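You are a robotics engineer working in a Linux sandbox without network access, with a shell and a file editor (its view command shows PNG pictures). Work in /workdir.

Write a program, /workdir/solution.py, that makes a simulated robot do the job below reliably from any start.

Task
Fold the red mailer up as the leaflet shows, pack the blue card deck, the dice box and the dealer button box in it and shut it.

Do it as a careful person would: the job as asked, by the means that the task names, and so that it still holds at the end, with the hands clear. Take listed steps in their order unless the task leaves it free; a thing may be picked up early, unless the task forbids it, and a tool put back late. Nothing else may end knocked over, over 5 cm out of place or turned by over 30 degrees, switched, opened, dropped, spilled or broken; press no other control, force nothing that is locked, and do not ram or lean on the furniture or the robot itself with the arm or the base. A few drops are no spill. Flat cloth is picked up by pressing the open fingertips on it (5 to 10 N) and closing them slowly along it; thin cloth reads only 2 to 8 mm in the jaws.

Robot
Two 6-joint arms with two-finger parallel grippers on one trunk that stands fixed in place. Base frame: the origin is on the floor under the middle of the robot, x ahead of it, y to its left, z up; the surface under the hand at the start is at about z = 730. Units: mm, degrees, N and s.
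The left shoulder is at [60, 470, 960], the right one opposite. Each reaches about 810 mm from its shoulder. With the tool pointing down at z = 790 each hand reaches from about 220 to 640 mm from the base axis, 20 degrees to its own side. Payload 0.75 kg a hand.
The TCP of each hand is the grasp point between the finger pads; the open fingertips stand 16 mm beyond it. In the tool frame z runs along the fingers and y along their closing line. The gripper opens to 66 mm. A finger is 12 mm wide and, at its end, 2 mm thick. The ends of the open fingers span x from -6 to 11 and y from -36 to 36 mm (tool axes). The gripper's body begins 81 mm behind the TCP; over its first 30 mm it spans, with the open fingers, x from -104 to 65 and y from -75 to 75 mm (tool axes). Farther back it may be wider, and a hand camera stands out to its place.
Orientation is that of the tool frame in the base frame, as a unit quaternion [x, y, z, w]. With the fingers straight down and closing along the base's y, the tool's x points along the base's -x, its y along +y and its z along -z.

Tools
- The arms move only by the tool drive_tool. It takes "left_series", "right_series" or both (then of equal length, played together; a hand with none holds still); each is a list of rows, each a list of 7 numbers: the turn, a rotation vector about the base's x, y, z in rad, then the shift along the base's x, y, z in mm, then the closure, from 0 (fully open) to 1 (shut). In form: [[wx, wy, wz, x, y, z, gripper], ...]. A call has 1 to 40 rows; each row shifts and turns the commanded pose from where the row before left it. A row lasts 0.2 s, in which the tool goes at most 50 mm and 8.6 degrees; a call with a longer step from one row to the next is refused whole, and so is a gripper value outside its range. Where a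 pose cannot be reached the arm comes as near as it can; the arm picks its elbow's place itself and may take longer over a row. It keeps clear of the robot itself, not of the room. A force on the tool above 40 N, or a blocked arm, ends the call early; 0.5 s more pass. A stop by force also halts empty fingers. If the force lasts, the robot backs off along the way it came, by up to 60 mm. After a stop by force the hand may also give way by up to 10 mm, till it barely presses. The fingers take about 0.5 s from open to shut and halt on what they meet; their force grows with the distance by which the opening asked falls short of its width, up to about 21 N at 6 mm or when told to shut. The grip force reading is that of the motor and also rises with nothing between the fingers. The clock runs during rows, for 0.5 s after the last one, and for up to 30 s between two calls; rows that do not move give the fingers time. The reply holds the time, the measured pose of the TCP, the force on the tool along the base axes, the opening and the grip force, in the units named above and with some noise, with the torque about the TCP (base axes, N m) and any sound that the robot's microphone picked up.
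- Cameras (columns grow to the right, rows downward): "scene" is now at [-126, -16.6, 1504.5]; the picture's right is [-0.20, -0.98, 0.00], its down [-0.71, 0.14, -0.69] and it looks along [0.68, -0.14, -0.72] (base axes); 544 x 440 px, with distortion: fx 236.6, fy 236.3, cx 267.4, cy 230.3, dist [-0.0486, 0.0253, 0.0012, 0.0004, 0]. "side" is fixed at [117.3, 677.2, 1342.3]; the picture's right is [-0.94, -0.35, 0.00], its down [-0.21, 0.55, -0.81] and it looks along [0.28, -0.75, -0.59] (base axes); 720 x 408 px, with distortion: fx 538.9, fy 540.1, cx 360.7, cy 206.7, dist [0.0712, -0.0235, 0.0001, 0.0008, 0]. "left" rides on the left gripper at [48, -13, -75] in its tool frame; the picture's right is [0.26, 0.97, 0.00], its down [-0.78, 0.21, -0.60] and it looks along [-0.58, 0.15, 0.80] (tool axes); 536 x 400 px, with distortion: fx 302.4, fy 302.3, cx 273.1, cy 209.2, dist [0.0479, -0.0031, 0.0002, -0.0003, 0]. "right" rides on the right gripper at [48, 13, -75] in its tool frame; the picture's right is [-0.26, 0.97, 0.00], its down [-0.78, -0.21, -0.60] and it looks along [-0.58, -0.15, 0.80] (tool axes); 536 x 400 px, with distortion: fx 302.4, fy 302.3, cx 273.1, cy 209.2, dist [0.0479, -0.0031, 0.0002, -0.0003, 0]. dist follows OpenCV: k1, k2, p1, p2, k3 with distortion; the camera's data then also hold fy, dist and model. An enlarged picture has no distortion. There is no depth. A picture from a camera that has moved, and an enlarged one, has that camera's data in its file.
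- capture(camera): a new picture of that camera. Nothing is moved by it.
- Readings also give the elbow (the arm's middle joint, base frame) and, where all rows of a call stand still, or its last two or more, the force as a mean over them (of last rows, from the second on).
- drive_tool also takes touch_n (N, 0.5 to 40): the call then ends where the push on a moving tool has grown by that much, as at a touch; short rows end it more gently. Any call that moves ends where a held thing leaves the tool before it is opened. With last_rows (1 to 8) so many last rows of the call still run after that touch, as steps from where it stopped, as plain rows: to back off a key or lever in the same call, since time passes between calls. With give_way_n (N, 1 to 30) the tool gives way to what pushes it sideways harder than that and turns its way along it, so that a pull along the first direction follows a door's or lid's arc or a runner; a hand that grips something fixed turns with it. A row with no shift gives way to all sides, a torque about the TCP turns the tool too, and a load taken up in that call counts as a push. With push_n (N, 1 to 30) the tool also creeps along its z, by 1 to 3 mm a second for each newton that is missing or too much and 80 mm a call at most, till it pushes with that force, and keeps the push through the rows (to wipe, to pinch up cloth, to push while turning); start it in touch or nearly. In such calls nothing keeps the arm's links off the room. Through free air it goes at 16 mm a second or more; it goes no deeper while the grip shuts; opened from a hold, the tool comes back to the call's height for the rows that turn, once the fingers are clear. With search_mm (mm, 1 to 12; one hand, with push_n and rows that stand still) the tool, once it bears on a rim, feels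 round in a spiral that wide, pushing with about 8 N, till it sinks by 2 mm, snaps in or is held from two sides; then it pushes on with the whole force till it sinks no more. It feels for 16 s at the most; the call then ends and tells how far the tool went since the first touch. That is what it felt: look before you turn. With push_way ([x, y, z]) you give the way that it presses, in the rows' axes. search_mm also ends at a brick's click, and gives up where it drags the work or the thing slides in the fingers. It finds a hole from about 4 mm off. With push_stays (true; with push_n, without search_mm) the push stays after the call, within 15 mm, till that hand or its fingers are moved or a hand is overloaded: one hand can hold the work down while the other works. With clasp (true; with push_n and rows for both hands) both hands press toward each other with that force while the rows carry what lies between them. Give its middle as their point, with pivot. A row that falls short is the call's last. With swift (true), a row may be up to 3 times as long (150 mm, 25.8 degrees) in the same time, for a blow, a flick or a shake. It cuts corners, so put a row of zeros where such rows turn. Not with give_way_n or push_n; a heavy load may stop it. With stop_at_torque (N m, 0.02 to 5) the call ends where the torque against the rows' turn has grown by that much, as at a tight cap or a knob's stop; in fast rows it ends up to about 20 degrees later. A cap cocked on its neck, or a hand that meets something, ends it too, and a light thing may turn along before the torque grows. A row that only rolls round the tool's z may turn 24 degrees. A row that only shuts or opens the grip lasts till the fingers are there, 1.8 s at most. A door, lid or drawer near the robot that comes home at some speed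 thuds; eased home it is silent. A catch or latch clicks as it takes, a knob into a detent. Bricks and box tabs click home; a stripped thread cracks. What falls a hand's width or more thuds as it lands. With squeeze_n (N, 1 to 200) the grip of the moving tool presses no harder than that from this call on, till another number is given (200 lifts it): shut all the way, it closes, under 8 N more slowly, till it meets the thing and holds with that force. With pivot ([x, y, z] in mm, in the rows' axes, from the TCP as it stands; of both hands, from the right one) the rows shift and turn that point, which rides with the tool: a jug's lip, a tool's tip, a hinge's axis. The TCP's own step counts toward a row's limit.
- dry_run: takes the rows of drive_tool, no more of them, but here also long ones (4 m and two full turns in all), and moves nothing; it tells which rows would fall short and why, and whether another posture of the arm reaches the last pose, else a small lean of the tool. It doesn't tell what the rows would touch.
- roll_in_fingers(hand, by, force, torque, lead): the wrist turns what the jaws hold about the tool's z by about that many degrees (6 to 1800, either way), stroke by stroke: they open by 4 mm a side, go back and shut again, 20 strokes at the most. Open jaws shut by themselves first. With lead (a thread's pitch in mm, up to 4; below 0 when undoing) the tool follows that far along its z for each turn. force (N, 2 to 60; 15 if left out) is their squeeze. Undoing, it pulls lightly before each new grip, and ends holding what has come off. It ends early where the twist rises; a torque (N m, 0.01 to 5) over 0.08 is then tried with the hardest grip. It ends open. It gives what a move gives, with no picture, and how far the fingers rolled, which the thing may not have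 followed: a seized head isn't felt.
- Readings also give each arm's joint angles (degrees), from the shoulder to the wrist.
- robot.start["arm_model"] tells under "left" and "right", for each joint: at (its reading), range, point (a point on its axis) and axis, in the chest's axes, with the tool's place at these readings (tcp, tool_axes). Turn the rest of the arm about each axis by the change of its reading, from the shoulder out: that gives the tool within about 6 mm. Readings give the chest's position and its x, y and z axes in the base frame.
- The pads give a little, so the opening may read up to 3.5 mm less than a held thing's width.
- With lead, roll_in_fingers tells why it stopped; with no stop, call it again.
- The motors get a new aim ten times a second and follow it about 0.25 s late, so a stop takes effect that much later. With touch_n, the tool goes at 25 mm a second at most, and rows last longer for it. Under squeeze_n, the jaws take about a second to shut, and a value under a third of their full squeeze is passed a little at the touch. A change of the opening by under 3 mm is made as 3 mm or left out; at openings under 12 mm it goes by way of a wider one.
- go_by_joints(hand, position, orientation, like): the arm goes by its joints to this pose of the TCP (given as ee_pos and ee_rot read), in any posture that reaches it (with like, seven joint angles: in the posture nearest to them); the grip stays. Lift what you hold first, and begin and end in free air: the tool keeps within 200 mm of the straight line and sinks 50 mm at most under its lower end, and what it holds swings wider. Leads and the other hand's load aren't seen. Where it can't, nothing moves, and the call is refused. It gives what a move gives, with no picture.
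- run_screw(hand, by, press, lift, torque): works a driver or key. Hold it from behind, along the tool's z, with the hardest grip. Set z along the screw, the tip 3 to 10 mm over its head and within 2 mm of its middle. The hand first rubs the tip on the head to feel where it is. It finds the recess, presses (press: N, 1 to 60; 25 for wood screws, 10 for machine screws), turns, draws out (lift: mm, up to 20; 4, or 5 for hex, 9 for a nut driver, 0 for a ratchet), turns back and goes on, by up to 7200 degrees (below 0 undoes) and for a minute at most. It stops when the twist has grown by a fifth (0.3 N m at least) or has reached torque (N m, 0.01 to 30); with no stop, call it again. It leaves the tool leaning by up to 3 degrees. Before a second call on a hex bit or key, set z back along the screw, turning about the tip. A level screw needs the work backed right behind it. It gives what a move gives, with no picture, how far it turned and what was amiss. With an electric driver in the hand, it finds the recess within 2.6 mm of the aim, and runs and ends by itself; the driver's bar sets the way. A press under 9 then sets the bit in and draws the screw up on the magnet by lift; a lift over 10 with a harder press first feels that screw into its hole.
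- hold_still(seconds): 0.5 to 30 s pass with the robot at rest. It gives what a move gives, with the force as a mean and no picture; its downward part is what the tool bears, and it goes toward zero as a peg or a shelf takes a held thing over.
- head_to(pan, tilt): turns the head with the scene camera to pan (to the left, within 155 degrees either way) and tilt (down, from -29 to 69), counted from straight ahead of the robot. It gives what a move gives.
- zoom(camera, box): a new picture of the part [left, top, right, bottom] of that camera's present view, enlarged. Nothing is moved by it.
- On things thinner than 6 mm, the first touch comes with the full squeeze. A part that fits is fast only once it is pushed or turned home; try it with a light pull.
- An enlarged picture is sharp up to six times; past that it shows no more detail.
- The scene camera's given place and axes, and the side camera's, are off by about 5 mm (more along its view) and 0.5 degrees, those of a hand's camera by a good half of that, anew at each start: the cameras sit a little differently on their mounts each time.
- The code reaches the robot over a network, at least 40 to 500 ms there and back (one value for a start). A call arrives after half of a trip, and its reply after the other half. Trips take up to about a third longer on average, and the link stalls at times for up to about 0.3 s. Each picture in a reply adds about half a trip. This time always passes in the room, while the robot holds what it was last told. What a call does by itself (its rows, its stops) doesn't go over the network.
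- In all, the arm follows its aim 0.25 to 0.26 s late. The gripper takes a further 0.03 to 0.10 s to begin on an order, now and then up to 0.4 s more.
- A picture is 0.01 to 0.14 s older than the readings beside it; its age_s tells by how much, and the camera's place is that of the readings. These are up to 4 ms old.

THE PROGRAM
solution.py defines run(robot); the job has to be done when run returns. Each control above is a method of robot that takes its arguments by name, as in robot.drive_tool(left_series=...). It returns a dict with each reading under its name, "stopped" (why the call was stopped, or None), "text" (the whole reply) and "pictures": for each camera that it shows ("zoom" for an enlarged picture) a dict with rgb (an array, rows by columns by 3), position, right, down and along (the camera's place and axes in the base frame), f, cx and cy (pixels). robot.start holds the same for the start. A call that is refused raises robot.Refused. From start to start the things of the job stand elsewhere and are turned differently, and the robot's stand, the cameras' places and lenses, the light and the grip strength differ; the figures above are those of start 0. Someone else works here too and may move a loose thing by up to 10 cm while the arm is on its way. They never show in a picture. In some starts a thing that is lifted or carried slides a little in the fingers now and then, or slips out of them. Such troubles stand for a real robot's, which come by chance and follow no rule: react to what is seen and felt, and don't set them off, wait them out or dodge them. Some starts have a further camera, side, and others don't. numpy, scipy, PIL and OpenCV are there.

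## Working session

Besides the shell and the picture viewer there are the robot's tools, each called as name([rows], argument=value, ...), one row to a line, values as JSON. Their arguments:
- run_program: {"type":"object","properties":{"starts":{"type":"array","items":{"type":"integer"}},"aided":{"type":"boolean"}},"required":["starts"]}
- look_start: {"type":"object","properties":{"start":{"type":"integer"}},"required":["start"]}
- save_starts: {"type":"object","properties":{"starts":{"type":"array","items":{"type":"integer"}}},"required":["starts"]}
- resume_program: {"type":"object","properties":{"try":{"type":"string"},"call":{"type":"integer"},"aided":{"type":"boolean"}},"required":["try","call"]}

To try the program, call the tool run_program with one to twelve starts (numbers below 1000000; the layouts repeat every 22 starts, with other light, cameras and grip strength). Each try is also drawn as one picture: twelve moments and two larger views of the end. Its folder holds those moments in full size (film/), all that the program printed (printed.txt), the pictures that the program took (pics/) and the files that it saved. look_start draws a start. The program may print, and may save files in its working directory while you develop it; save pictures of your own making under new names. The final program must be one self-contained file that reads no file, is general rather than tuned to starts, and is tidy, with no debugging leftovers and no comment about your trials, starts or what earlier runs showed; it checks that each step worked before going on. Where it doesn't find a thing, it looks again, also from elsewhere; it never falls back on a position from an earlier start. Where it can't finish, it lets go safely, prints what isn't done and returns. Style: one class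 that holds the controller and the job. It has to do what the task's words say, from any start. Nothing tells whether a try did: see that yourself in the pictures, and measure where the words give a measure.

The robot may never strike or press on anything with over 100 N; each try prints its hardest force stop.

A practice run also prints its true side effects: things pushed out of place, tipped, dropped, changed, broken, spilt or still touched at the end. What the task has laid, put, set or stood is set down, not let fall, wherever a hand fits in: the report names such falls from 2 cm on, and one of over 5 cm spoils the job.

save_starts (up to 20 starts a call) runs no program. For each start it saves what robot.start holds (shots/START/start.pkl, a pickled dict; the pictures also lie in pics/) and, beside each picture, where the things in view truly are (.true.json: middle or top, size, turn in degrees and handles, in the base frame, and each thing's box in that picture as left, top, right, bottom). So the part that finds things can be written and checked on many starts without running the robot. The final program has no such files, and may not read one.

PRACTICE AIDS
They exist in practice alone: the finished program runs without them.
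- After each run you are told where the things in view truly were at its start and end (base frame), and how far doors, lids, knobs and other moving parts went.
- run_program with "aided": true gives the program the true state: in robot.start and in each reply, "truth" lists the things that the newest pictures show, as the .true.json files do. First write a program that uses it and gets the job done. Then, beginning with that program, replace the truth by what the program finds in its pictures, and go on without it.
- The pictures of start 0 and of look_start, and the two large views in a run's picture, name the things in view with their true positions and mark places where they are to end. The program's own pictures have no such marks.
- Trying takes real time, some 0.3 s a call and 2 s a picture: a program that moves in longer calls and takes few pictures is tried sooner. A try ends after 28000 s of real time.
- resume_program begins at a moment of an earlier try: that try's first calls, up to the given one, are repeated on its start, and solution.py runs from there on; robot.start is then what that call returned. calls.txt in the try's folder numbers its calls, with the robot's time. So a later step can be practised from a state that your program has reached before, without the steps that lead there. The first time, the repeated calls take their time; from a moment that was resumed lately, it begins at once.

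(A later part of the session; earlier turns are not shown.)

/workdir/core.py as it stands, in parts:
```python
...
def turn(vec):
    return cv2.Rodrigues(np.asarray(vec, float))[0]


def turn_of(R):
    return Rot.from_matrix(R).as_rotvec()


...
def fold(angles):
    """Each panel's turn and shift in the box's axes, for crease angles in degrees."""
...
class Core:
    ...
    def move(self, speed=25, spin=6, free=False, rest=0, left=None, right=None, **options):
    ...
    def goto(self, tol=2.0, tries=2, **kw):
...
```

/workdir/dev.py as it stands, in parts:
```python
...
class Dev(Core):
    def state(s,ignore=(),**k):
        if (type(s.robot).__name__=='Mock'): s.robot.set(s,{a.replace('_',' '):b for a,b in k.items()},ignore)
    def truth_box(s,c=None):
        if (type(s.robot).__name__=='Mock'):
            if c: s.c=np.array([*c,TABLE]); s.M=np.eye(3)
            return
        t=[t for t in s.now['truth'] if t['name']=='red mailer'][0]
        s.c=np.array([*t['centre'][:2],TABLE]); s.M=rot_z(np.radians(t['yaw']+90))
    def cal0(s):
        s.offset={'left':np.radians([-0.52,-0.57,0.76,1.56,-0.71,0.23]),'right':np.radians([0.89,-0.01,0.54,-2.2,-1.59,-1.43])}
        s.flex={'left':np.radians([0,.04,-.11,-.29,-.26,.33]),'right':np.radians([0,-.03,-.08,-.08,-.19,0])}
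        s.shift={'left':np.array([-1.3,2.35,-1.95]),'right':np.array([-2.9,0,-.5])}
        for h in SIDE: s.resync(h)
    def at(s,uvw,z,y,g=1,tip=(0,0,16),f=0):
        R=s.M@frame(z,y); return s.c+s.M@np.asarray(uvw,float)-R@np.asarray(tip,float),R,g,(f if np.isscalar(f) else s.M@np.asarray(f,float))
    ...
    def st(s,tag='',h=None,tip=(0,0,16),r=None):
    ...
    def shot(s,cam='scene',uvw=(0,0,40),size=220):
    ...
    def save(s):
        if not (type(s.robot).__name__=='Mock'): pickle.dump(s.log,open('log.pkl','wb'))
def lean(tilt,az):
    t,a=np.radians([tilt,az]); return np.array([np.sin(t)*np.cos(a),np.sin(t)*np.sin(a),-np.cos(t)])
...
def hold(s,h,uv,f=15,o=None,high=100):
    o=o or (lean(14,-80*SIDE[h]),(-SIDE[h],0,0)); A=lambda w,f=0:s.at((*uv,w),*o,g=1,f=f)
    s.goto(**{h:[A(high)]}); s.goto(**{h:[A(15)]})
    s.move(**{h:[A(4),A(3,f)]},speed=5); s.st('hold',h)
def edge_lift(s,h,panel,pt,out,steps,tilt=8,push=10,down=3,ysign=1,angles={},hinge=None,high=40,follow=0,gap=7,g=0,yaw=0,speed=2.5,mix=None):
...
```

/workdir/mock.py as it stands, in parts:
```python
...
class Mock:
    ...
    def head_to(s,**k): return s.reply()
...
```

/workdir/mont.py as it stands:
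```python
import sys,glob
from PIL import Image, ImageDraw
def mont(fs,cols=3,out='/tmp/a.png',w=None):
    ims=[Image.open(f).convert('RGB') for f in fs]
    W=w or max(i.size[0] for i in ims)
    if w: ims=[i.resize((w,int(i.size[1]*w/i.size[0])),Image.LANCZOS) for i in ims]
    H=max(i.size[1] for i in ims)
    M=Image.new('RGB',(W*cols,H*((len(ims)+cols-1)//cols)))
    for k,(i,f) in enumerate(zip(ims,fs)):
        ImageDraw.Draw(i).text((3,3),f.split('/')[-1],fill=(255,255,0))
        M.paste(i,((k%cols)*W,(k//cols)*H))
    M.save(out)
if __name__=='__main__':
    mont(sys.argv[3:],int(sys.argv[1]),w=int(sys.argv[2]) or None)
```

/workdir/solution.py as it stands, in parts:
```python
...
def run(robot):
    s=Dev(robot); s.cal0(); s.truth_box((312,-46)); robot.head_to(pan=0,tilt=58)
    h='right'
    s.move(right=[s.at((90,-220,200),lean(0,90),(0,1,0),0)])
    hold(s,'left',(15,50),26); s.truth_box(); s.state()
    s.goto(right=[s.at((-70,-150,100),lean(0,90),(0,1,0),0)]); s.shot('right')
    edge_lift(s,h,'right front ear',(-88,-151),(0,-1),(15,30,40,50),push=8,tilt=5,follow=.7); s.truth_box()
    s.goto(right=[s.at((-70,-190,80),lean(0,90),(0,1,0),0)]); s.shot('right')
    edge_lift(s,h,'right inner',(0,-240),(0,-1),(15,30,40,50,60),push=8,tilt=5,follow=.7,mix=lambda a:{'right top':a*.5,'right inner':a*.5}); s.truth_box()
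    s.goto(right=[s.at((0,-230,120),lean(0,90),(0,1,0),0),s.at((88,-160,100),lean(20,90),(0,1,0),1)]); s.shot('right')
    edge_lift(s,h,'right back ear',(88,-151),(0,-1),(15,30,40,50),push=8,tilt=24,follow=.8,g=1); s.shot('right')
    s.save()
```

run_program(starts=[0], aided=true)

```text
start 0: the program ran to its end; ended at 87 s after 47 calls; force stops 0; side effects: mo box is still touched; picture: runs/015_start0/film.png
truly, at the start (base frame, mm): red mailer middle [312.0, -46.0, 731.0], turned -83.0 degrees; blue card deck middle [551.0, 270.0, 739.0], turned -101.0 degrees; red mailer inside top [316.0, -45.0, 733.0], turned -83.0 degrees; dice box middle [527.0, -207.0, 739.0], turned 27.0 degrees; dealer button box middle [532.0, -305.0, 738.0], turned 78.0 degrees; red mailer left back ear middle [388.0, 86.0, 731.0], turned to 0.0 degrees (shut 90.0, open 0.0); red mailer left outer wall middle [295.0, 86.0, 731.0], turned to -0.0 degrees (shut 90.0, open 0.0); red mailer left wall top middle [291.0, 123.0, 731.0], turned to 0.0 degrees (shut 90.0, open 0.0); red mailer left inner wall middle [286.0, 159.0, 731.0], turned to 0.0 degrees (shut 90.0, open 0.0); red mailer back wall middle [404.0, -34.0, 731.0], turned to -0.0 degrees (shut 90.0, open 0.0); red mailer left front ear middle [206.0, 63.0, 731.0], turned to -0.0 degrees (shut 90.0, open 0.0); red mailer left lid wing middle [481.0, 89.0, 731.0], turned to 0.0 degrees (shut 90.0, open 0.0); red mailer right inner wall middle [338.0, -251.0, 731.0], turned to 0.0 degrees (shut 90.0, open 0.0); red mailer right wall top middle [333.0, -214.0, 731.0], turned to 0.0 degrees (shut 90.0, open 0.0); red mailer right back ear middle [418.0, -154.0, 731.0], turned to 0.0 degrees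 (shut 90.0, open 0.0); red mailer right outer wall middle [329.0, -177.0, 731.0], turned to -0.0 degrees (shut 90.0, open 0.0)
truly, at the end (base frame, mm): red mailer middle [313.0, -46.0, 731.0], turned -83.0 degrees; blue card deck middle [551.0, 270.0, 739.0], turned -101.0 degrees; red mailer inside top [317.0, -45.0, 733.0], turned -83.0 degrees; dice box middle [527.0, -207.0, 739.0], turned 27.0 degrees; dealer button box middle [532.0, -305.0, 738.0], turned 78.0 degrees; red mailer right back ear middle [419.0, -155.0, 732.0], turned to 0.0 degrees (shut 90.0, open 0.0); red mailer left outer wall middle [296.0, 86.0, 732.0], turned to 0.0 degrees (shut 90.0, open 0.0); red mailer back wall middle [405.0, -34.0, 731.0], turned to 0.0 degrees (shut 90.0, open 0.0); red mailer left back ear middle [388.0, 86.0, 732.0], turned to 0.0 degrees (shut 90.0, open 0.0); red mailer right wall top middle [334.0, -214.0, 732.0], turned to -0.7 degrees (shut 90.0, open 0.0); red mailer right outer wall middle [329.0, -177.0, 732.0], turned to 0.7 degrees (shut 90.0, open 0.0); red mailer right inner wall middle [338.0, -251.0, 732.0], turned to -0.6 degrees (shut 90.0, open 0.0); red mailer left wall top middle [291.0, 123.0, 732.0], turned to -0.0 degrees (shut 90.0, open 0.0); red mailer front wall middle [221.0, -57.0, 732.0], turned to 0.0 degrees (shut 90.0, open 0.0); red mailer right lid wing middle [510.0, -134.0, 732.0], turned to -0.0 degrees (shut 90.0, open 0.0); red mailer left front ear middle [207.0, 63.0, 732.0], turned to 0.0 degrees (shut 90.0, open 0.0)
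truly, parts that move: red mailer left back ear turns from 90 (shut) to 0 (open) degrees: 0 at the start, 0 to 0 on the way, 0 at the end; red mailer left outer wall turns from 90 (shut) to 0 (open) degrees: -0 at the start, -0 to -0 on the way, 0 at the end; red mailer left wall top turns from 90 (shut) to 0 (open) degrees: 0 at the start, 0 to 0 on the way, -0 at the end; red mailer left inner wall turns from 90 (shut) to 0 (open) degrees: 0 at the start, 0 to 0 on the way, -0 at the end; red mailer back wall turns from 90 (shut) to 0 (open) degrees: -0 at the start, -0 to -0 on the way, 0 at the end; red mailer left front ear turns from 90 (shut) to 0 (open) degrees: -0 at the start, -0 to -0 on the way, 0 at the end; red mailer left lid wing turns from 90 (shut) to 0 (open) degrees: 0 at the start, 0 to 0 on the way, 0 at the end; red mailer right inner wall turns from 90 (shut) to 0 (open) degrees: 0 at the start, -0.6 to 6 on the way, -0.6 at the end
hold       t=16 box [312.0, -46.0, 731.0] 7 tilt 0 l:[16.  53.   1.6] F[-2.8  6.7 26.7] w0   
in         t=29 box [312.0, -46.0, 731.0] 7 tilt 0 r:[ -86.9 -151.6   -0.5] F[ -3.3 -11.2   7.6] w66  RFE=-0.1 
lift15     t=31 box [312.0, -46.0, 731.0] 7 tilt 0 r:[ -87.1 -149.8   12.3] F[ -4.5 -15.6   4.5] w66  RFE=13.5 
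lift30     t=33 box [312.0, -46.0, 731.0] 7 tilt 0 r:[ -87.4 -144.7   26. ] F[ -5.6 -14.8   4.6] w66  RFE=28.8 
lift40     t=35 box [312.0, -46.0, 731.0] 7 tilt 0 r:[ -86.9 -138.5   35.3] F[ -6.  -15.4   7.1] w66  RFE=40.1 
lift50     t=36 box [312.0, -46.0, 731.0] 7 tilt 0 r:[ -87.1 -136.1   38. ] F[ -5.1 -15.2   8. ] w66  RFE=43.8 
rel        t=38 box [312.0, -46.0, 731.0] 7 tilt 0 r:[ -86.4 -160.7   44.7] F[ 3.5  8.8 -5. ] w66  RFE=18.0 
in         t=48 box [312.0, -46.0, 731.0] 7 tilt 0 r:[  -2.3 -239.5    0.4] F[-1.8 -6.2  3.1] w66  RFE=18.0 
lift15     t=50 box [312.0, -46.0, 731.0] 7 tilt 0 r:[  -2.  -237.6   18.1] F[ -7.5 -11.    4.1] w66  RFE=18.0 RI=6.0 RO=1.3 RT=6.2 
lift30     t=52 box [312.0, -46.0, 731.0] 7 tilt 0 r:[  -2.6 -220.    34.6] F[-5.7 -3.8  3.4] w66  RFE=18.0 RI=-0.6 RO=0.7 RT=-0.7 
lift40     t=54 box [312.0, -46.0, 731.0] 7 tilt 0 r:[  -2.  -214.6   43.2] F[-5.5 -5.8  3.2] w66  RFE=18.0 RI=-0.6 RO=0.7 RT=-0.7 
lift50     t=56 box [312.0, -46.0, 731.0] 7 tilt 0 r:[  -2.7 -208.    51.8] F[-5.5 -5.9  2.7] w66  RFE=18.0 RI=-0.6 RO=0.7 RT=-0.7 
lift60     t=58 box [312.0, -46.0, 731.0] 7 tilt 0 r:[  -2.3 -199.2   59.3] F[-4.8 -6.3  4.1] w66  RFE=18.0 RI=-0.6 RO=0.7 RT=-0.7 
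rel        t=61 box [312.0, -46.0, 731.0] 7 tilt 0 r:[  -0.6 -249.1   67. ] F[ 6.5  6.5 -5.7] w66  RFE=18.0 RI=-0.6 RO=0.7 RT=-0.7 
in         t=74 box [312.0, -46.0, 731.0] 7 tilt 0 r:[  87.8 -149.5    0.5] F[ -7.  -10.    6.8] w0  RI=-0.6 RO=0.7 RT=-0.7 
lift15     t=77 box [312.0, -46.0, 731.0] 7 tilt 0 r:[  80.6 -132.1   14.8] F[ 1.5  0.2 -5.1] w0  RI=-0.6 RO=0.7 RT=-0.7 
lift30     t=80 box [313.0, -46.0, 731.0] 7 tilt 0 r:[  83.4 -129.6   28.8] F[-7.7 -6.8  3.4] w0  RI=-0.6 RO=0.7 RT=-0.7 
lift40     t=82 box [313.0, -46.0, 731.0] 7 tilt 0 r:[  82.  -126.6   34.4] F[-7.6 -6.1  2.9] w0  RI=-0.6 RO=0.7 RT=-0.7 
lift50     t=84 box [313.0, -46.0, 731.0] 7 tilt 0 r:[  83.6 -120.8   40.4] F[-8.2 -6.8  2.4] w0  RI=-0.6 RO=0.7 RT=-0.7 
rel        t=86 box [313.0, -46.0, 731.0] 7 tilt 0 r:[  87.  -158.3   47.1] F[ 8.8  6.3 -4.9] w0  RI=-0.6 RO=0.7 RT=-0.7
```

```bash
cd /workdir && sed 's/box.*tilt 0//' runs/015_start0/printed.txt | head -8
```

```text
hold       t=16  l:[16.  53.   1.6] F[-2.8  6.7 26.7] w0   
in         t=29  r:[ -86.9 -151.6   -0.5] F[ -3.3 -11.2   7.6] w66  RFE=-0.1 
lift15     t=31  r:[ -87.1 -149.8   12.3] F[ -4.5 -15.6   4.5] w66  RFE=13.5 
lift30     t=33  r:[ -87.4 -144.7   26. ] F[ -5.6 -14.8   4.6] w66  RFE=28.8 
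lift40     t=35  r:[ -86.9 -138.5   35.3] F[ -6.  -15.4   7.1] w66  RFE=40.1 
lift50     t=36  r:[ -87.1 -136.1   38. ] F[ -5.1 -15.2   8. ] w66  RFE=43.8 
rel        t=38  r:[ -86.4 -160.7   44.7] F[ 3.5  8.8 -5. ] w66  RFE=18.0 
in         t=48  r:[  -2.3 -239.5    0.4] F[-1.8 -6.2  3.1] w66  RFE=18.0 
```

```bash
cd /workdir
cat e4.py; ls runs; grep -v '!!' runs/008*/printed.txt | cut -c1-170 | head -30
```

```text
def run(robot):
    s=Dev(robot); s.cal0(); s.truth_box()
    for h,sg in SIDE.items():
        for uv,tilt,az in(((0,20),30,55),((0,200),45,60),((180,120),20,100),((0,120),0,20)):
            uv=(uv[0],uv[1]*sg); o=level(tilt,-sg*az)
            s.goto(**{h:[s.at((*uv,60),*o)]}); s.goto(**{h:[s.at((*uv,15),*o)]}); s.st('pre',h)
            for f in(0,8,16,24,12,0):
                s.move(**{h:[s.at((*uv,3),*o,f=f)]},speed=5,rest=3); s.log.append(('press',h,f))
                if f in(0,16): s.st(f'f{f}',h)
            s.move(**{h:[s.at((*uv,60),*o)]}); s.truth_box()
        s.goto(**{h:[s.at((0,sg*300,200),*level(0,0))]})
    h='left'; o=level(30,-55)
    s.goto(left=[s.at((20,20,60),*o,g=0)]); s.goto(left=[s.at((20,20,15),*o,g=0)])
    s.move(left=[s.at((20,20,3),*o,g=0,f=12)],speed=5); s.st('hold',h)
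    s.c=np.array([305,0,TABLE]); s.M=rot_z(np.radians(-15))
    s.move(left=[s.at((20,20,3),*o,g=0,f=12)],speed=8,spin=3); s.st('drag',h)
    s.M=np.eye(3)
    s.move(left=[s.at((20,20,3),*o,g=0,f=12)],speed=8,spin=3); s.st('drag',h)
    s.move(left=[s.at((20,20,3),*o,g=0),s.at((20,20,40),*o,g=0)],speed=8,spin=3); s.st('up',h)
    s.save()
002_start0
003_start0
004_start0
004_start5
005_start0
006_start0
007_start0
008_start0
009_start0
010_start0
011_start0
012_start0
013_start0
014_start0
015_start0
pre        t=7 box [312.0, -46.0, 731.0] 7 tilt 0 l:[-0.9 19.2 14.3] F[-1.7  1.6 -3.8] w0   
f0         t=9 box [313.0, -47.0, 731.0] 7 tilt 0 l:[ 1.9 17.8  6.1] F[-2.   8.2  6. ] w0   
f16        t=12 box [313.0, -47.0, 731.0] 7 tilt 0 l:[ 2.4 17.1  5.7] F[-1.1  4.  20.4] w0   
f0         t=19 box [314.0, -48.0, 731.0] 7 tilt 0 l:[ 3.7 16.1  5.7] F[-1.1  0.2  2.4] w0   
pre        t=29 box [314.0, -48.0, 732.0] 7 tilt 0 l:[  1.  202.9  35.8] F[-2.   3.9  5.8] w0   
f0         t=30 box [314.0, -48.0, 732.0] 7 tilt 0 l:[  1.  202.9  35.8] F[-1.7  3.6  4. ] w0   
f16        t=32 box [314.0, -48.0, 732.0] 7 tilt 0 l:[  1.2 202.6  34.6] F[-1.7  2.8  5.2] w0   
f0         t=37 box [314.0, -48.0, 732.0] 7 tilt 0 l:[ 10.6 186.1  50.5] F[ 0.4  2.7 -6.4] w0   
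pre        t=45 box [314.0, -48.0, 732.0] 7 tilt 0 l:[ 46.7 138.  100.4] F[-4.7  6.3  2.4] w0   
f0         t=46 box [314.0, -48.0, 732.0] 7 tilt 0 l:[ 51.2 131.6  99.3] F[-3.9  6.3  2.8] w0   
f16        t=49 box [314.0, -48.0, 732.0] 7 tilt 0 l:[ 52.4 128.9  87.4] F[-2.   3.5  0.3] w0   
f0         t=55 box [314.0, -48.0, 732.0] 7 tilt 0 l:[ 60.4 122.   97.7] F[-0.6 -0.3 -4.9] w0   
pre        t=65 box [315.0, -49.0, 731.0] 7 tilt 0 l:[102.2   7.2   7.1] F[-5.2  7.7  5.7] w0   
f0         t=67 box [335.0, -80.0, 732.0] 8 tilt 0 l:[133.9 -93.2  10.2] F[ 4.7 -7.8 -1.9] w0   
f16        t=81 box [244.0, 18.0, 731.0] 13 tilt 0 l:[  1.1 119.7   1.5] F[ 4.4 -9.2  7.7] w0   
f0         t=87 box [243.0, 20.0, 731.0] 13 tilt 0 l:[ -0.  122.1   1.5] F[ 2.2 -5.4 -2.7] w0   
pre        t=103 box [243.0, 20.0, 731.0] 13 tilt 0 r:[  1.6 -18.2  32.6] F[-3.7 -7.   8.7] w0   
f0         t=104 box [243.0, 20.0, 731.0] 13 tilt 0 r:[  1.6 -18.2  32.6] F[-4.7 -7.4  7.8] w0   
f16        t=106 box [243.0, 20.0, 731.0] 13 tilt 0 r:[  2.1 -17.6  33.1] F[-2.8 -6.   8.2] w0   
f0         t=111 box [243.0, 20.0, 731.0] 13 tilt 0 r:[14.3 -0.9 48.1] F[ 1.2  0.7 -4.9] w0   
pre        t=119 box [243.0, 20.0, 731.0] 13 tilt 0 r:[   1.7 -199.9   14.1] F[-2.6 -2.5  5.8] w0   
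f0         t=122 box [243.0, 21.0, 731.0] 13 tilt 0 r:[   6.9 -195.6    8.2] F[-3.9 -0.  10.9] w0   
f16        t=125 box [243.0, 21.0, 732.0] 13 tilt 0 r:[   9.1 -196.3    8.3] F[-3.3 -0.7 23.6] w0   
f0         t=131 box [243.0, 21.0, 732.0] 13 tilt 0 r:[   8.  -196.     8.6] F[-1.7 -0.2  7.3] w0   
pre        t=141 box [243.0, 21.0, 731.0] 13 tilt 0 r:[ 180.  -120.2   13.2] F[-4.2 -2.6  1.8] w0   
f0         t=143 box [243.0, 21.0, 732.0] 13 tilt 0 r:[ 180.7 -118.5    6.5] F[-13.4  -6.    7.1] w0   
f16        t=146 box [244.0, 21.0, 732.0] 13 tilt 0 r:[ 181.3 -118.     5.8] F[ 2.   0.5 20.4] w0   
f0         t=152 box [244.0, 21.0, 732.0] 13 tilt 0 r:[ 181.4 -118.1    6.6] F[7.2 2.7 6.4] w0   
pre        t=160 box [244.0, 20.0, 732.0] 13 tilt 0 r:[  -1.  -119.8   14.3] F[1.6 0.  4. ] w0   
f0         t=162 box [244.0, 22.0, 731.0] 13 tilt 0 r:[  -2.  -120.1    2.3] F[-2.9 -1.5  3.6] w0   
```

```bash
cd /workdir && cat e2.py e3.py | cut -c1-220; cut -c1-150 runs/006*/printed.txt | head -24
```

```text
def run(robot):
    s=Dev(robot); s.truth_box(); robot.head_to(pan=-8,tilt=58)
    zl=lean(30,-70); 
    s.goto(left=[s.at((85,30,150),zl,(0,1,0))],right=[s.at((88,-200,200),lean(0,90),(0,1,0),0.5)])
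    s.goto(left=[s.at((85,30,20),zl,(0,1,0))]); s.st('pre','left')
    s.move(left=[s.at((85,30,-12),zl,(0,1,0))],speed=8); s.st('hold','left'); s.truth_box()
    z=lean(45,90); g=0; tip=(0,-33,16)
    A=lambda v,w,g=g,z=z:s.at((88,v,w),z,(0,1,0),g,tip)
    arc=lambda a,r:A(-95-r*np.cos(np.radians(a)),1.5+r*np.sin(np.radians(a)))
    s.goto(right=[A(-170,60)]);s.goto(right=[A(-165,15)]); s.st('above','right',tip)
    s.move(right=[A(-162,1.5)],speed=3); s.st('down','right',tip)
    s.move(right=[A(-143,1.5)],speed=3); s.st('in','right',tip)
    s.move(right=[arc(a,48) for a in(5,10,20,30)],speed=3); s.shot('right'); s.st('30','right',tip)
    s.move(right=[A(-170,25)],speed=8); s.shot('right'); s.st('rel','right',tip)
    s.move(right=[A(-162,1.5),A(-143,1.5)]+[arc(a,48) for a in(5,10,20,30,40)]+[arc(50,35)],speed=4); s.shot('right'); s.st('50','right',tip)
    s.move(right=[A(-170,15)],speed=8); s.shot('right'); s.st('rel','right',tip)
    g=1; tip=(0,0,16)
    A=lambda v,w,g=g,z=lean(55,90):s.at((88,v,w),z,(1,0,0),g,tip) if 0 else s.at((88,v,w),z,(0,1,0),g,tip)
    s.move(right=[A(-170,15)])
    for a in(70,90,110,130,150,170):
        s.move(right=[A(-160,6),A(-130,8)]+[arc(b,35) for b in range(40,a+1,10)],speed=5); s.shot('right'); s.st(f'{a}','right',tip)
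        s.move(right=[arc(b,40) for b in range(a,60,-20)]+[A(-170,25)],speed=10); s.shot('right'); s.st('rel','right',tip)
        s.now=robot.hold_still(seconds=10);  s.st('10s')
    s.now=robot.hold_still(seconds=30);  s.st('30s')
    s.now=robot.hold_still(seconds=30);  s.st('30s')
    s.save()
def run(robot):
    s=Dev(robot)
    s.goto(left=[(np.array([300,400,1000.]),frame([0,0,-1],[0,1,0]),1)],right=[(np.array([330,-100,900.]),frame([0,0,-1],[0,1,0]),1)])
    for name,w in(('v',0),('yaw90',-90),('yaw-90',90)):
      for z in(-10,-40,-70,-100,-130,-150):
        r=robot.dry_run(right_series=[[0,0,np.radians(w),0,0,z,1],[0,0,0,-300,0,0,1]]); print(name,900+z,r['text'][-130:-50])
    s.goto(right=[(np.array([250,-200,950.]),frame([0,0,-1],[1,0,0]),0)]); s.shot('right')
    s.goto(right=[(np.array([300,-200,830.]),frame(lean(40,120),[1,0,0]),0)]); s.shot('right')
    s.save()
pre        t=8 box [312.0, -46.0, 731.0] 7 tilt 0 l:[85.9 29.6 19.7] F[  6.5 -10.7  -5.2] w0   | seen0: 
hold       t=10 box [314.0, -48.0, 731.0] 7 tilt 0 l:[86.  26.4 -4. ] F[-4.1  7.6  7. ] w0   | seen0: 
above      t=16 box [315.0, -49.0, 731.0] 7 tilt 0 r:[  90.  -165.1   14.7] F[-1.   1.1 -4.9] w66   | seen0: 
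down       t=18 box [315.0, -49.0, 731.0] 7 tilt 0 r:[  89.  -162.4    2.3] F[-6.8 -2.3  4.9] w66   | seen0: 
in         t=20 box [315.0, -49.0, 731.0] 7 tilt 0 r:[  93.3 -151.4    2.7] F[-6.8 -6.   4.1] w66   | seen0: 
30         t=23 box [313.0, -48.0, 732.0] 6 tilt 0 r:[  88.5 -145.    25.7] F[-0.1 -2.1 -5.9] w66  RBE=4 | seen0: 
rel        t=26 box [313.0, -48.0, 732.0] 6 tilt 0 r:[  86.4 -172.1   25.9] F[ 7.6  2.4 -6.6] w66  RBE=4 | seen0: 
50         t=33 box [314.0, -49.0, 731.0] 6 tilt 0 r:[  89.3 -122.5   29.5] F[-7.2 -5.4  2.7] w66  RBE=51 | seen0: 
rel        t=36 box [314.0, -49.0, 731.0] 6 tilt 0 r:[  87.1 -172.    16.6] F[1.3 2.2 3.9] w66  RBE=24 | seen0: 
70         t=42 box [314.0, -49.0, 731.0] 6 tilt 0 r:[  90.1 -109.7   33.4] F[ 1.2 -2.4 -5.3] w0  RBE=75 | seen0: 
rel        t=45 box [314.0, -49.0, 732.0] 6 tilt 0 r:[  86.7 -170.7   25.8] F[1.6 0.  3.2] w0  RBE=37 | seen0: 
10s        t=57 box [314.0, -49.0, 731.0] 6 tilt 0  RBE=37 | seen0: 
90         t=63 box [314.0, -49.0, 731.0] 6 tilt 0 r:[ 91.2 -98.3  37.8] F[-3.9 -2.7 -1.3] w0  RBE=96 | seen0: 
rel        t=66 box [314.0, -49.0, 731.0] 6 tilt 0 r:[  85.3 -169.1   24. ] F[2.1 1.9 3.9] w0  RBE=50 | seen0: 
10s        t=78 box [314.0, -49.0, 731.0] 6 tilt 0  RBE=50 | seen0: 
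110        t=84 box [314.0, -49.0, 731.0] 6 tilt 0 r:[ 90.2 -85.9  35.6] F[-6.6 -4.4  5. ] w0  RBE=116 | seen0: 
rel        t=88 box [314.0, -49.0, 731.0] 6 tilt 0 r:[  84.9 -171.7   24.6] F[0.8 1.8 3.1] w0  RBE=61 | seen0: 
10s        t=100 box [314.0, -49.0, 731.0] 6 tilt 0  RBE=61 | seen0: 
130        t=107 box [314.0, -49.0, 731.0] 6 tilt 0 r:[ 90.6 -74.4  29.4] F[-6.2 -4.7  5.8] w0  RBE=138 | seen0: 
rel        t=112 box [314.0, -49.0, 731.0] 6 tilt 0 r:[  84.  -169.8   23.5] F[1.4 1.4 2.3] w0  RBE=73 | seen0: 
10s        t=123 box [314.0, -49.0, 731.0] 6 tilt 0  RBE=73 | seen0: 
150        t=131 box [314.0, -50.0, 731.0] 6 tilt 0 r:[ 89.9 -66.2  19.1] F[-5.2 -4.4  6.6] w0  RBE=160 | seen0: 
rel        t=136 box [314.0, -50.0, 731.0] 6 tilt 0 r:[  85.4 -171.2   23.2] F[1.2 0.7 3.3] w0  RBE=86 | seen0: 
10s        t=147 box [314.0, -50.0, 731.0] 6 tilt 0  RBE=86 | seen0: 
```

```bash
cd /workdir && cat > e11.py <<'E'
def run(robot):
    s=Dev(robot); s.cal0(); s.truth_box((312,-46)); robot.head_to(pan=0,tilt=58)
    h='right'
    s.move(right=[s.at((90,-220,200),lean(0,90),(0,1,0),0)])
    hold(s,'left',(0,20),26); s.truth_box(); s.state()
    s.goto(right=[s.at((0,-200,80),lean(0,90),(0,1,0),0)]); s.shot('right')
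    edge_lift(s,h,'right inner',(0,-240),(0,-1),(8,12,16,20,24,28,32,38,44),push=12,tilt=4,follow=.85,mix=lambda a:{'right top':a*.5,'right inner':a*.5},speed=3); s.truth_box()
    s.save()
E
cat core.py dev.py e11.py > solution.py && python3 mock.py | cut -c1-150 | grep -e = -e hold
```

```text
hold       l[61,48,78,7,41,147] r[31,11,98,0,71,31] 
```

run_program(starts=[0], aided=true)

```text
start 0: the program ran to its end; ended at 46 s after 27 calls; force stops 0; side effects: mo box is still touched; picture: runs/016_start0/film.png
truly, at the start (base frame, mm): red mailer middle [312.0, -46.0, 731.0], turned -83.0 degrees; blue card deck middle [551.0, 270.0, 739.0], turned -101.0 degrees; red mailer inside top [316.0, -45.0, 733.0], turned -83.0 degrees; dice box middle [527.0, -207.0, 739.0], turned 27.0 degrees; dealer button box middle [532.0, -305.0, 738.0], turned 78.0 degrees; red mailer left back ear middle [388.0, 86.0, 731.0], turned to 0.0 degrees (shut 90.0, open 0.0); red mailer left outer wall middle [295.0, 86.0, 731.0], turned to -0.0 degrees (shut 90.0, open 0.0); red mailer left wall top middle [291.0, 123.0, 731.0], turned to 0.0 degrees (shut 90.0, open 0.0); red mailer left inner wall middle [286.0, 159.0, 731.0], turned to 0.0 degrees (shut 90.0, open 0.0); red mailer back wall middle [404.0, -34.0, 731.0], turned to -0.0 degrees (shut 90.0, open 0.0); red mailer left front ear middle [206.0, 63.0, 731.0], turned to -0.0 degrees (shut 90.0, open 0.0); red mailer left lid wing middle [481.0, 89.0, 731.0], turned to 0.0 degrees (shut 90.0, open 0.0); red mailer right inner wall middle [338.0, -251.0, 731.0], turned to 0.0 degrees (shut 90.0, open 0.0); red mailer right wall top middle [333.0, -214.0, 731.0], turned to 0.0 degrees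 (shut 90.0, open 0.0); red mailer right back ear middle [418.0, -154.0, 731.0], turned to 0.0 degrees (shut 90.0, open 0.0); red mailer right outer wall middle [329.0, -177.0, 731.0], turned to -0.0 degrees (shut 90.0, open 0.0)
truly, at the end (base frame, mm): red mailer middle [312.0, -46.0, 731.0], turned -83.0 degrees; blue card deck middle [551.0, 270.0, 739.0], turned -101.0 degrees; red mailer inside top [316.0, -45.0, 733.0], turned -83.0 degrees; dice box middle [527.0, -207.0, 739.0], turned 27.0 degrees; dealer button box middle [532.0, -305.0, 738.0], turned 78.0 degrees; red mailer right inner wall middle [338.0, -251.0, 733.0], turned to 1.0 degrees (shut 90.0, open 0.0); red mailer right wall top middle [334.0, -214.0, 732.0], turned to 0.9 degrees (shut 90.0, open 0.0); red mailer right outer wall middle [329.0, -177.0, 731.0], turned to 0.0 degrees (shut 90.0, open 0.0); red mailer front wall middle [220.0, -57.0, 731.0], turned to 0.0 degrees (shut 90.0, open 0.0); red mailer back wall middle [405.0, -34.0, 731.0], turned to 0.0 degrees (shut 90.0, open 0.0); red mailer left outer wall middle [296.0, 86.0, 731.0], turned to 0.0 degrees (shut 90.0, open 0.0); red mailer left front ear middle [206.0, 63.0, 732.0], turned to 0.0 degrees (shut 90.0, open 0.0); red mailer left back ear middle [388.0, 86.0, 732.0], turned to 0.0 degrees (shut 90.0, open 0.0); red mailer right back ear middle [418.0, -155.0, 732.0], turned to 0.0 degrees (shut 90.0, open 0.0); red mailer right front ear middle [237.0, -178.0, 732.0], turned to 0.0 degrees (shut 90.0, open 0.0); red mailer left wall top middle [291.0, 123.0, 732.0], turned to -0.0 degrees (shut 90.0, open 0.0)
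truly, parts that move: red mailer left back ear turns from 90 (shut) to 0 (open) degrees: 0 at the start, 0 to 0 on the way, 0 at the end; red mailer left outer wall turns from 90 (shut) to 0 (open) degrees: -0 at the start, -0 to -0 on the way, 0 at the end; red mailer left wall top turns from 90 (shut) to 0 (open) degrees: 0 at the start, 0 to 0 on the way, -0 at the end; red mailer left inner wall turns from 90 (shut) to 0 (open) degrees: 0 at the start, 0 to 0 on the way, -0 at the end; red mailer back wall turns from 90 (shut) to 0 (open) degrees: -0 at the start, -0 to -0 on the way, 0 at the end; red mailer left front ear turns from 90 (shut) to 0 (open) degrees: -0 at the start, -0 to -0 on the way, 0 at the end; red mailer left lid wing turns from 90 (shut) to 0 (open) degrees: 0 at the start, 0 to 0 on the way, 0 at the end; red mailer right inner wall turns from 90 (shut) to 0 (open) degrees: 0 at the start, 0 to 1 on the way, 1 at the end
hold       t=16 box [312.0, -46.0, 731.0] 7 tilt 0 l:[ 0.2 22.1  1.9] F[-4.3 10.2 26.9] w0   
in         t=30 box [312.0, -46.0, 731.0] 7 tilt 0 r:[   0.7 -239.2    1.2] F[ -2.6 -11.7   4.2] w66  RI=0.1 RO=0.2 RT=0.1 
lift8      t=32 box [312.0, -46.0, 731.0] 7 tilt 0 r:[   2.7 -221.6   14. ] F[-4.5 -4.   3. ] w66  RI=1.0 RT=1.0 
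lift12     t=33 box [312.0, -46.0, 731.0] 7 tilt 0 r:[   2.8 -220.9   18.4] F[-4.8 -4.6  3.3] w66  RI=1.0 RT=1.0 
lift16     t=35 box [312.0, -46.0, 731.0] 7 tilt 0 r:[   3.8 -218.6   21.8] F[-1.  -1.6  2.7] w66  RI=1.0 RT=1.0 
lift20     t=36 box [312.0, -46.0, 731.0] 7 tilt 0 r:[   3.1 -217.6   25.3] F[-4.8 -5.3  2.8] w66  RI=1.0 RT=1.0 
lift24     t=38 box [312.0, -46.0, 731.0] 7 tilt 0 r:[   2.8 -215.2   30.1] F[-5.3 -4.8  2.8] w66  RI=1.0 RT=1.0 
lift28     t=39 box [312.0, -46.0, 731.0] 7 tilt 0 r:[   1.4 -215.7   33.2] F[-5.9 -5.   3.4] w66  RI=1.0 RT=0.9 
lift32     t=41 box [312.0, -46.0, 731.0] 7 tilt 0 r:[   0.8 -213.5   36.5] F[-4.6 -6.4  2.2] w66  RI=1.0 RT=0.9 
lift38     t=42 box [312.0, -46.0, 731.0] 7 tilt 0 r:[   0.9 -211.4   41.5] F[-4.  -5.5  2.6] w66  RI=1.0 RT=0.9 
lift44     t=44 box [312.0, -46.0, 731.0] 7 tilt 0 r:[  -0.2 -207.4   45.7] F[-5.6 -6.2  2.6] w66  RI=1.0 RT=0.9 
rel        t=46 box [312.0, -46.0, 731.0] 7 tilt 0 r:[   2.8 -246.9   55.3] F[ 5.9  6.7 -3.7] w66  RI=1.0 RT=0.9
```

```bash
cd /workdir
cat > e12.py <<'E'
def side_lift(s,h,panel,pt,out,steps,mix,tilt=8,push=7,down=8,ysign=1,follow=0,g=0,pre=0,speed=4):
    out=np.array([*out,0.]); t=np.radians(tilt); up=np.array([0,0,1.]); e=np.array([*pt,0.])
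    T0=turn(out*np.radians(pre)); z=T0@(-out*np.sin(t)-up*np.cos(t)); y=-out*ysign; tip=(0,-33*(1-g)*ysign,16)
    lift=up*6*abs(np.sin(np.radians(pre)))
    A=lambda p,f=0,T=np.eye(3):s.at(p+lift,T@z,T@y,g,tip,f)
    s.goto(**{h:[A(e+out*7+up*40)]}); s.goto(**{h:[A(e+out*7+up*8)]})
    s.move(**{h:[A(e+out*5+up*.5),A(e+out*5,down),A(e,-out*3-up*down),A(e-out,-out*push-up*down)]},speed=2.5,rest=1); s.st('in',h,tip)
    a0=0
    for a1 in steps:
        path=[]
        for a in np.linspace(a0,a1,4)[1:]:
            R,p=fold(mix(a))[panel]; T=turn(turn_of(R)*follow); path.append(A(R@(e-out-up*1.5)+p,-out*push,T))
        s.move(**{h:path},speed=speed); s.st(f'lift{a1}',h,tip); a0=a1
    s.move(**{h:[A(R@(e+out*10)+p,0,T)]},speed=6); s.st('rel',h,tip)
def run(robot):
    s=Dev(robot); s.cal0(); s.truth_box((312,-46)); robot.head_to(pan=0,tilt=58)
    h='right'
    s.move(right=[s.at((90,-220,200),lean(0,90),(0,1,0),0)])
    hold(s,'left',(35,0),26); s.truth_box(); s.state()
    s.goto(right=[s.at((30,-200,80),lean(0,90),(1,0,0),0)]); s.shot('right')
    side_lift(s,h,'right inner',(55,-200),(1,0),(5,10,15,20,25,30),lambda a:{'right outer':a,'right top':a*.3,'right inner':a*.3},ysign=-1,follow=.4); s.truth_box()
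    s.goto(right=[s.at((80,-180,120),lean(0,90),(1,0,0),0),s.at((230,-90,80),lean(15,0),(0,1,0),0)]); s.shot('right')
    side_lift(s,h,'tuck',(253,-82.5),(0,-1),(4,8,14,20,26,32),lambda a:{'back':a,'lid':a*.7,'tuck':a*.1},pre=15,follow=.3,g=.3,tilt=10,push=6); s.shot('right')
    s.save()
E
cat core.py dev.py e12.py > solution.py && python3 mock.py | cut -c1-150
```

```text
hold       l[59,54,65,7,48,146] r[31,11,98,0,71,31] 
in         l[59,54,65,7,48,146] r[36,30,114,7,43,121] 
lift5      l[59,54,65,7,48,146] r[38,29,113,3,47,126] 
lift10     l[59,54,65,7,48,146] r[40,29,110,0,51,130] 
lift15     l[59,54,65,7,48,146] r[41,29,108,-2,56,133] 
lift20     l[59,54,65,7,48,146] r[43,29,105,-4,60,136] 
lift25     l[59,54,65,7,48,146] r[44,30,102,-6,65,139] 
lift30     l[59,54,65,7,48,146] r[46,31,99,-8,70,141] 
rel        l[59,54,65,7,48,146] r[45,32,96,-8,71,140] 
in         l[59,54,65,7,48,146] r[36,58,58,-1,46,35] 
lift4      l[59,54,65,7,48,146] r[37,54,61,-3,45,37] 
lift8      l[59,54,65,7,48,146] r[37,50,65,-5,43,39] 
lift14     l[59,54,65,7,48,146] r[39,45,71,-9,41,42] 
lift20     l[59,54,65,7,48,146] r[40,39,77,-14,38,47] 
lift26     l[59,54,65,7,48,146] r[42,34,83,-19,36,53] 
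lift32     l[59,54,65,7,48,146] r[45,29,89,-26,34,60] 
rel        l[59,54,65,7,48,146] r[44,27,91,-26,33,60] 
```

run_program(starts=[0], aided=true)

```text
start 0: the program ran to its end; ended at 75 s after 40 calls; force stops 0; side effects: mo box is still touched; picture: runs/017_start0/film.png
truly, at the start (base frame, mm): red mailer middle [312.0, -46.0, 731.0], turned -83.0 degrees; blue card deck middle [551.0, 270.0, 739.0], turned -101.0 degrees; red mailer inside top [316.0, -45.0, 733.0], turned -83.0 degrees; dice box middle [527.0, -207.0, 739.0], turned 27.0 degrees; dealer button box middle [532.0, -305.0, 738.0], turned 78.0 degrees; red mailer left back ear middle [388.0, 86.0, 731.0], turned to 0.0 degrees (shut 90.0, open 0.0); red mailer left outer wall middle [295.0, 86.0, 731.0], turned to -0.0 degrees (shut 90.0, open 0.0); red mailer left wall top middle [291.0, 123.0, 731.0], turned to 0.0 degrees (shut 90.0, open 0.0); red mailer left inner wall middle [286.0, 159.0, 731.0], turned to 0.0 degrees (shut 90.0, open 0.0); red mailer back wall middle [404.0, -34.0, 731.0], turned to -0.0 degrees (shut 90.0, open 0.0); red mailer left front ear middle [206.0, 63.0, 731.0], turned to -0.0 degrees (shut 90.0, open 0.0); red mailer left lid wing middle [481.0, 89.0, 731.0], turned to 0.0 degrees (shut 90.0, open 0.0); red mailer right inner wall middle [338.0, -251.0, 731.0], turned to 0.0 degrees (shut 90.0, open 0.0); red mailer right wall top middle [333.0, -214.0, 731.0], turned to 0.0 degrees (shut 90.0, open 0.0); red mailer right back ear middle [418.0, -154.0, 731.0], turned to 0.0 degrees (shut 90.0, open 0.0); red mailer right outer wall middle [329.0, -177.0, 731.0], turned to -0.0 degrees (shut 90.0, open 0.0)
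truly, at the end (base frame, mm): red mailer middle [311.0, -46.0, 731.0], turned -84.0 degrees; blue card deck middle [551.0, 270.0, 739.0], turned -101.0 degrees; red mailer inside top [315.0, -45.0, 733.0], turned -84.0 degrees; dice box middle [527.0, -207.0, 739.0], turned 27.0 degrees; dealer button box middle [532.0, -305.0, 738.0], turned 78.0 degrees; red mailer back wall middle [403.0, -36.0, 731.0], turned to 0.0 degrees (shut 90.0, open 0.0); red mailer front wall middle [219.0, -55.0, 732.0], turned to 0.0 degrees (shut 90.0, open 0.0); red mailer left back ear middle [389.0, 84.0, 732.0], turned to 0.0 degrees (shut 90.0, open 0.0); red mailer right back ear middle [415.0, -157.0, 732.0], turned to 0.1 degrees (shut 90.0, open 0.0); red mailer left outer wall middle [297.0, 86.0, 732.0], turned to 0.2 degrees (shut 90.0, open 0.0); red mailer right outer wall middle [325.0, -178.0, 733.0], turned to 2.4 degrees (shut 90.0, open 0.0); red mailer lid middle [494.0, -27.0, 732.0], turned to 0.1 degrees (shut 90.0, open 0.0); red mailer right lid wing middle [506.0, -138.0, 732.0], turned to 0.0 degrees (shut 90.0, open 0.0); red mailer left wall top middle [293.0, 123.0, 732.0], turned to -0.0 degrees (shut 90.0, open 0.0); red mailer right wall top middle [328.0, -215.0, 734.0], turned to 0.3 degrees (shut 90.0, open 0.0); red mailer left front ear middle [207.0, 65.0, 732.0], turned to 0.0 degrees (shut 90.0, open 0.0)
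truly, parts that move: red mailer left back ear turns from 90 (shut) to 0 (open) degrees: 0 at the start, 0 to 0 on the way, 0 at the end; red mailer left outer wall turns from 90 (shut) to 0 (open) degrees: -0 at the start, -0 to 0.2 on the way, 0.2 at the end; red mailer left wall top turns from 90 (shut) to 0 (open) degrees: 0 at the start, 0 to 0 on the way, -0 at the end; red mailer left inner wall turns from 90 (shut) to 0 (open) degrees: 0 at the start, 0 to 0 on the way, 0 at the end; red mailer back wall turns from 90 (shut) to 0 (open) degrees: -0 at the start, -0 to -0 on the way, 0 at the end; red mailer left front ear turns from 90 (shut) to 0 (open) degrees: -0 at the start, -0 to -0 on the way, 0 at the end; red mailer left lid wing turns from 90 (shut) to 0 (open) degrees: 0 at the start, 0 to 0 on the way, -0 at the end; red mailer right inner wall turns from 90 (shut) to 0 (open) degrees: 0 at the start, 0 to 1.7 on the way, 0.7 at the end
hold       t=14 box [312.0, -46.0, 731.0] 7 tilt 0 l:[35.8 -1.2  1.3] F[-1.3  3.3 24.8] w0   
in         t=30 box [311.0, -46.0, 731.0] 6 tilt 0 r:[  51.9 -200.6   -0.6] F[11.3  1.9 -1.6] w66  LO=0.2 RO=0.1 RT=-0.1 
lift5      t=32 box [311.0, -46.0, 731.0] 6 tilt 0 r:[  50.6 -200.1   12. ] F[ 3.2 -1.3 -6.6] w66  LO=0.2 RBE=0.1 RO=7.2 RT=0.6 
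lift10     t=33 box [311.0, -46.0, 731.0] 6 tilt 0 r:[  50.  -198.2   22.2] F[ 4.4 -1.7 -6.3] w66  LO=0.2 RBE=0.1 RI=1.0 RO=12.5 RT=2.2 
lift15     t=35 box [311.0, -46.0, 731.0] 6 tilt 0 r:[  50.1 -195.6   32.4] F[ 3.3 -0.2 -7.5] w66  LO=0.2 RBE=0.1 RI=1.7 RO=18.7 RT=3.0 
lift20     t=36 box [311.0, -46.0, 731.0] 6 tilt 0 r:[  44.2 -189.6   40.4] F[-6.6 -6.2  2.4] w66  LO=0.2 RBE=0.1 RI=0.7 RO=2.3 RT=0.3 
lift25     t=38 box [311.0, -46.0, 731.0] 6 tilt 0 r:[  46.  -183.8   49.5] F[-5.2 -5.   1.6] w66  LO=0.2 RBE=0.1 RI=0.7 RO=2.3 RT=0.3 
lift30     t=39 box [311.0, -46.0, 731.0] 6 tilt 0 r:[  45.4 -176.8   58.1] F[-6.8 -4.7  2.4] w66  LO=0.2 RBE=0.1 RI=0.7 RO=2.3 RT=0.3 
rel        t=40 box [311.0, -46.0, 731.0] 6 tilt 0 r:[  65.5 -177.7   62.1] F[-8.3 -4.8  1.7] w66  LO=0.2 RBE=0.1 RI=0.7 RO=2.3 RT=0.3 
in         t=58 box [311.0, -46.0, 731.0] 6 tilt 0 r:[252.2 -81.9   3.9] F[-10.1 -10.3   6.9] w46  LO=0.2 RBE=0.1 RO=2.3 RT=0.3 
lift4      t=60 box [311.0, -46.0, 731.0] 6 tilt 0 r:[243.1 -61.8  27.6] F[17.  10.1 -5.7] w46  LID=0.1 LO=0.2 RBE=0.1 RO=2.3 
lift8      t=62 box [311.0, -46.0, 731.0] 6 tilt 0 r:[240.2 -62.   44.9] F[15.7  9.1 -3.9] w46  LID=0.1 LO=0.2 RBE=0.1 RO=2.3 
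lift14     t=65 box [311.0, -46.0, 731.0] 6 tilt 0 r:[232.4 -62.3  76.3] F[13.4  9.6 -4.1] w46  LID=0.1 LO=0.2 RBE=0.1 RO=2.3 RT=0.3 
lift20     t=67 box [311.0, -46.0, 731.0] 6 tilt 0 r:[220.3 -64.2 102.9] F[13.2  8.6 -3. ] w46  LID=0.1 LO=0.2 RBE=0.1 RO=2.3 RT=0.3 
lift26     t=70 box [311.0, -46.0, 731.0] 6 tilt 0 r:[204.4 -64.8 125.3] F[11.8  8.  -1.4] w46  LID=0.1 LO=0.2 RBE=0.1 RO=2.4 RT=0.3 
lift32     t=73 box [311.0, -46.0, 731.0] 6 tilt 0 r:[184.3 -65.3 147.8] F[10.2  8.  -2.1] w46  LID=0.1 LO=0.2 RBE=0.1 RO=2.4 RT=0.3 
rel        t=74 box [311.0, -46.0, 731.0] 6 tilt 0 r:[191.5 -95.1 145.6] F[ 9.4  7.9 -3.5] w46  LID=0.1 LO=0.2 RBE=0.1 RO=2.4 RT=0.3
```

```bash
cd /workdir
python3 - <<'E'
import json,glob
for k in range(20):
    T=json.load(open(sorted(glob.glob(f'shots/{k}/pics/*scene.true.json')+glob.glob(f'shots/{k}/*scene.true.json'))[0]))
    T=T if isinstance(T,list) else T.get('things',T)
    o=''
    for t in T:
        if t['name'] in('red mailer','blue card deck','dice box','dealer button box') or 'mailer' not in t['name']:
            o+=f"{t['name'][:6]} {t['centre'][0]:.0f},{t['centre'][1]:.0f},{t['yaw']+(90 if 'mailer' in t['name'] else 0):.0f} | "
    print(k,o)
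E
python3 mont.py 3 544 $(for k in 1 4 7 10 13 16; do ls shots/$k/pics/000_scene.png shots/$k/000_scene.png 2>/dev/null | head -1; done)
```

```text
0 red ma 312,-46,7 | blue c 551,270,-101 | dice b 527,-207,27 | dealer 532,-305,78 | 
1 red ma 331,-42,-20 | blue c 550,213,22 | dice b 581,-295,27 | dealer 440,-313,-1 | 
2 red ma 296,-7,30 | blue c 459,239,41 | dice b 395,-288,5 | dealer 574,-313,63 | 
3 red ma 261,-151,-18 | blue c 435,97,102 | dice b 556,-379,164 | dealer 379,-431,155 | 
4 red ma 273,-51,-20 | blue c 570,262,-48 | dice b 559,-289,116 | dealer 305,-308,23 | 
5 red ma 291,-51,-1 | blue c 526,190,115 | dice b 440,-354,151 | dealer 477,-251,68 | 
6 red ma 277,-158,30 | blue c 453,101,60 | dice b 528,-331,83 | dealer 400,-409,23 | 
7 red ma 352,54,-40 | blue c 563,269,141 | dice b 571,-299,-64 | dealer 320,-342,137 | 
8 red ma 313,26,15 | blue c 434,261,104 | dice b 487,-166,102 | dealer 425,-296,-20 | 
9 red ma 313,-12,-26 | blue c 426,323,162 | dice b 346,-286,135 | dealer 517,-264,-175 | 
10 red ma 291,-114,-7 | blue c 513,92,106 | dice b 549,-316,-57 | dealer 404,-350,-47 | 
11 red ma 279,-90,-23 | blue c 434,173,160 | dice b 400,-391,131 | dealer 581,-332,-90 | 
12 red ma 264,23,-18 | blue c 515,314,-142 | dice b 431,-311,71 | dealer 515,-197,-17 | 
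13 red ma 256,11,15 | blue c 526,313,139 | dice b 535,-213,64 | dealer 489,-314,135 | 
14 red ma 264,-138,15 | blue c 464,213,-22 | dice b 441,-311,18 | dealer 558,-305,117 | 
15 red ma 300,2,-23 | blue c 450,235,-122 | dice b 361,-277,-62 | dealer 531,-345,-123 | 
16 red ma 282,-85,6 | blue c 555,157,20 | dice b 526,-262,161 | dealer 515,-362,-150 | 
17 red ma 306,-18,-8 | blue c 546,266,8 | dice b 546,-264,163 | dealer 442,-244,76 | 
18 red ma 291,-24,-9 | blue c 513,262,125 | dice b 578,-252,-34 | dealer 402,-305,-48 | 
19 red ma 306,-38,-20 | blue c 499,248,144 | dice b 516,-279,40 | dealer 425,-334,93 | 
```

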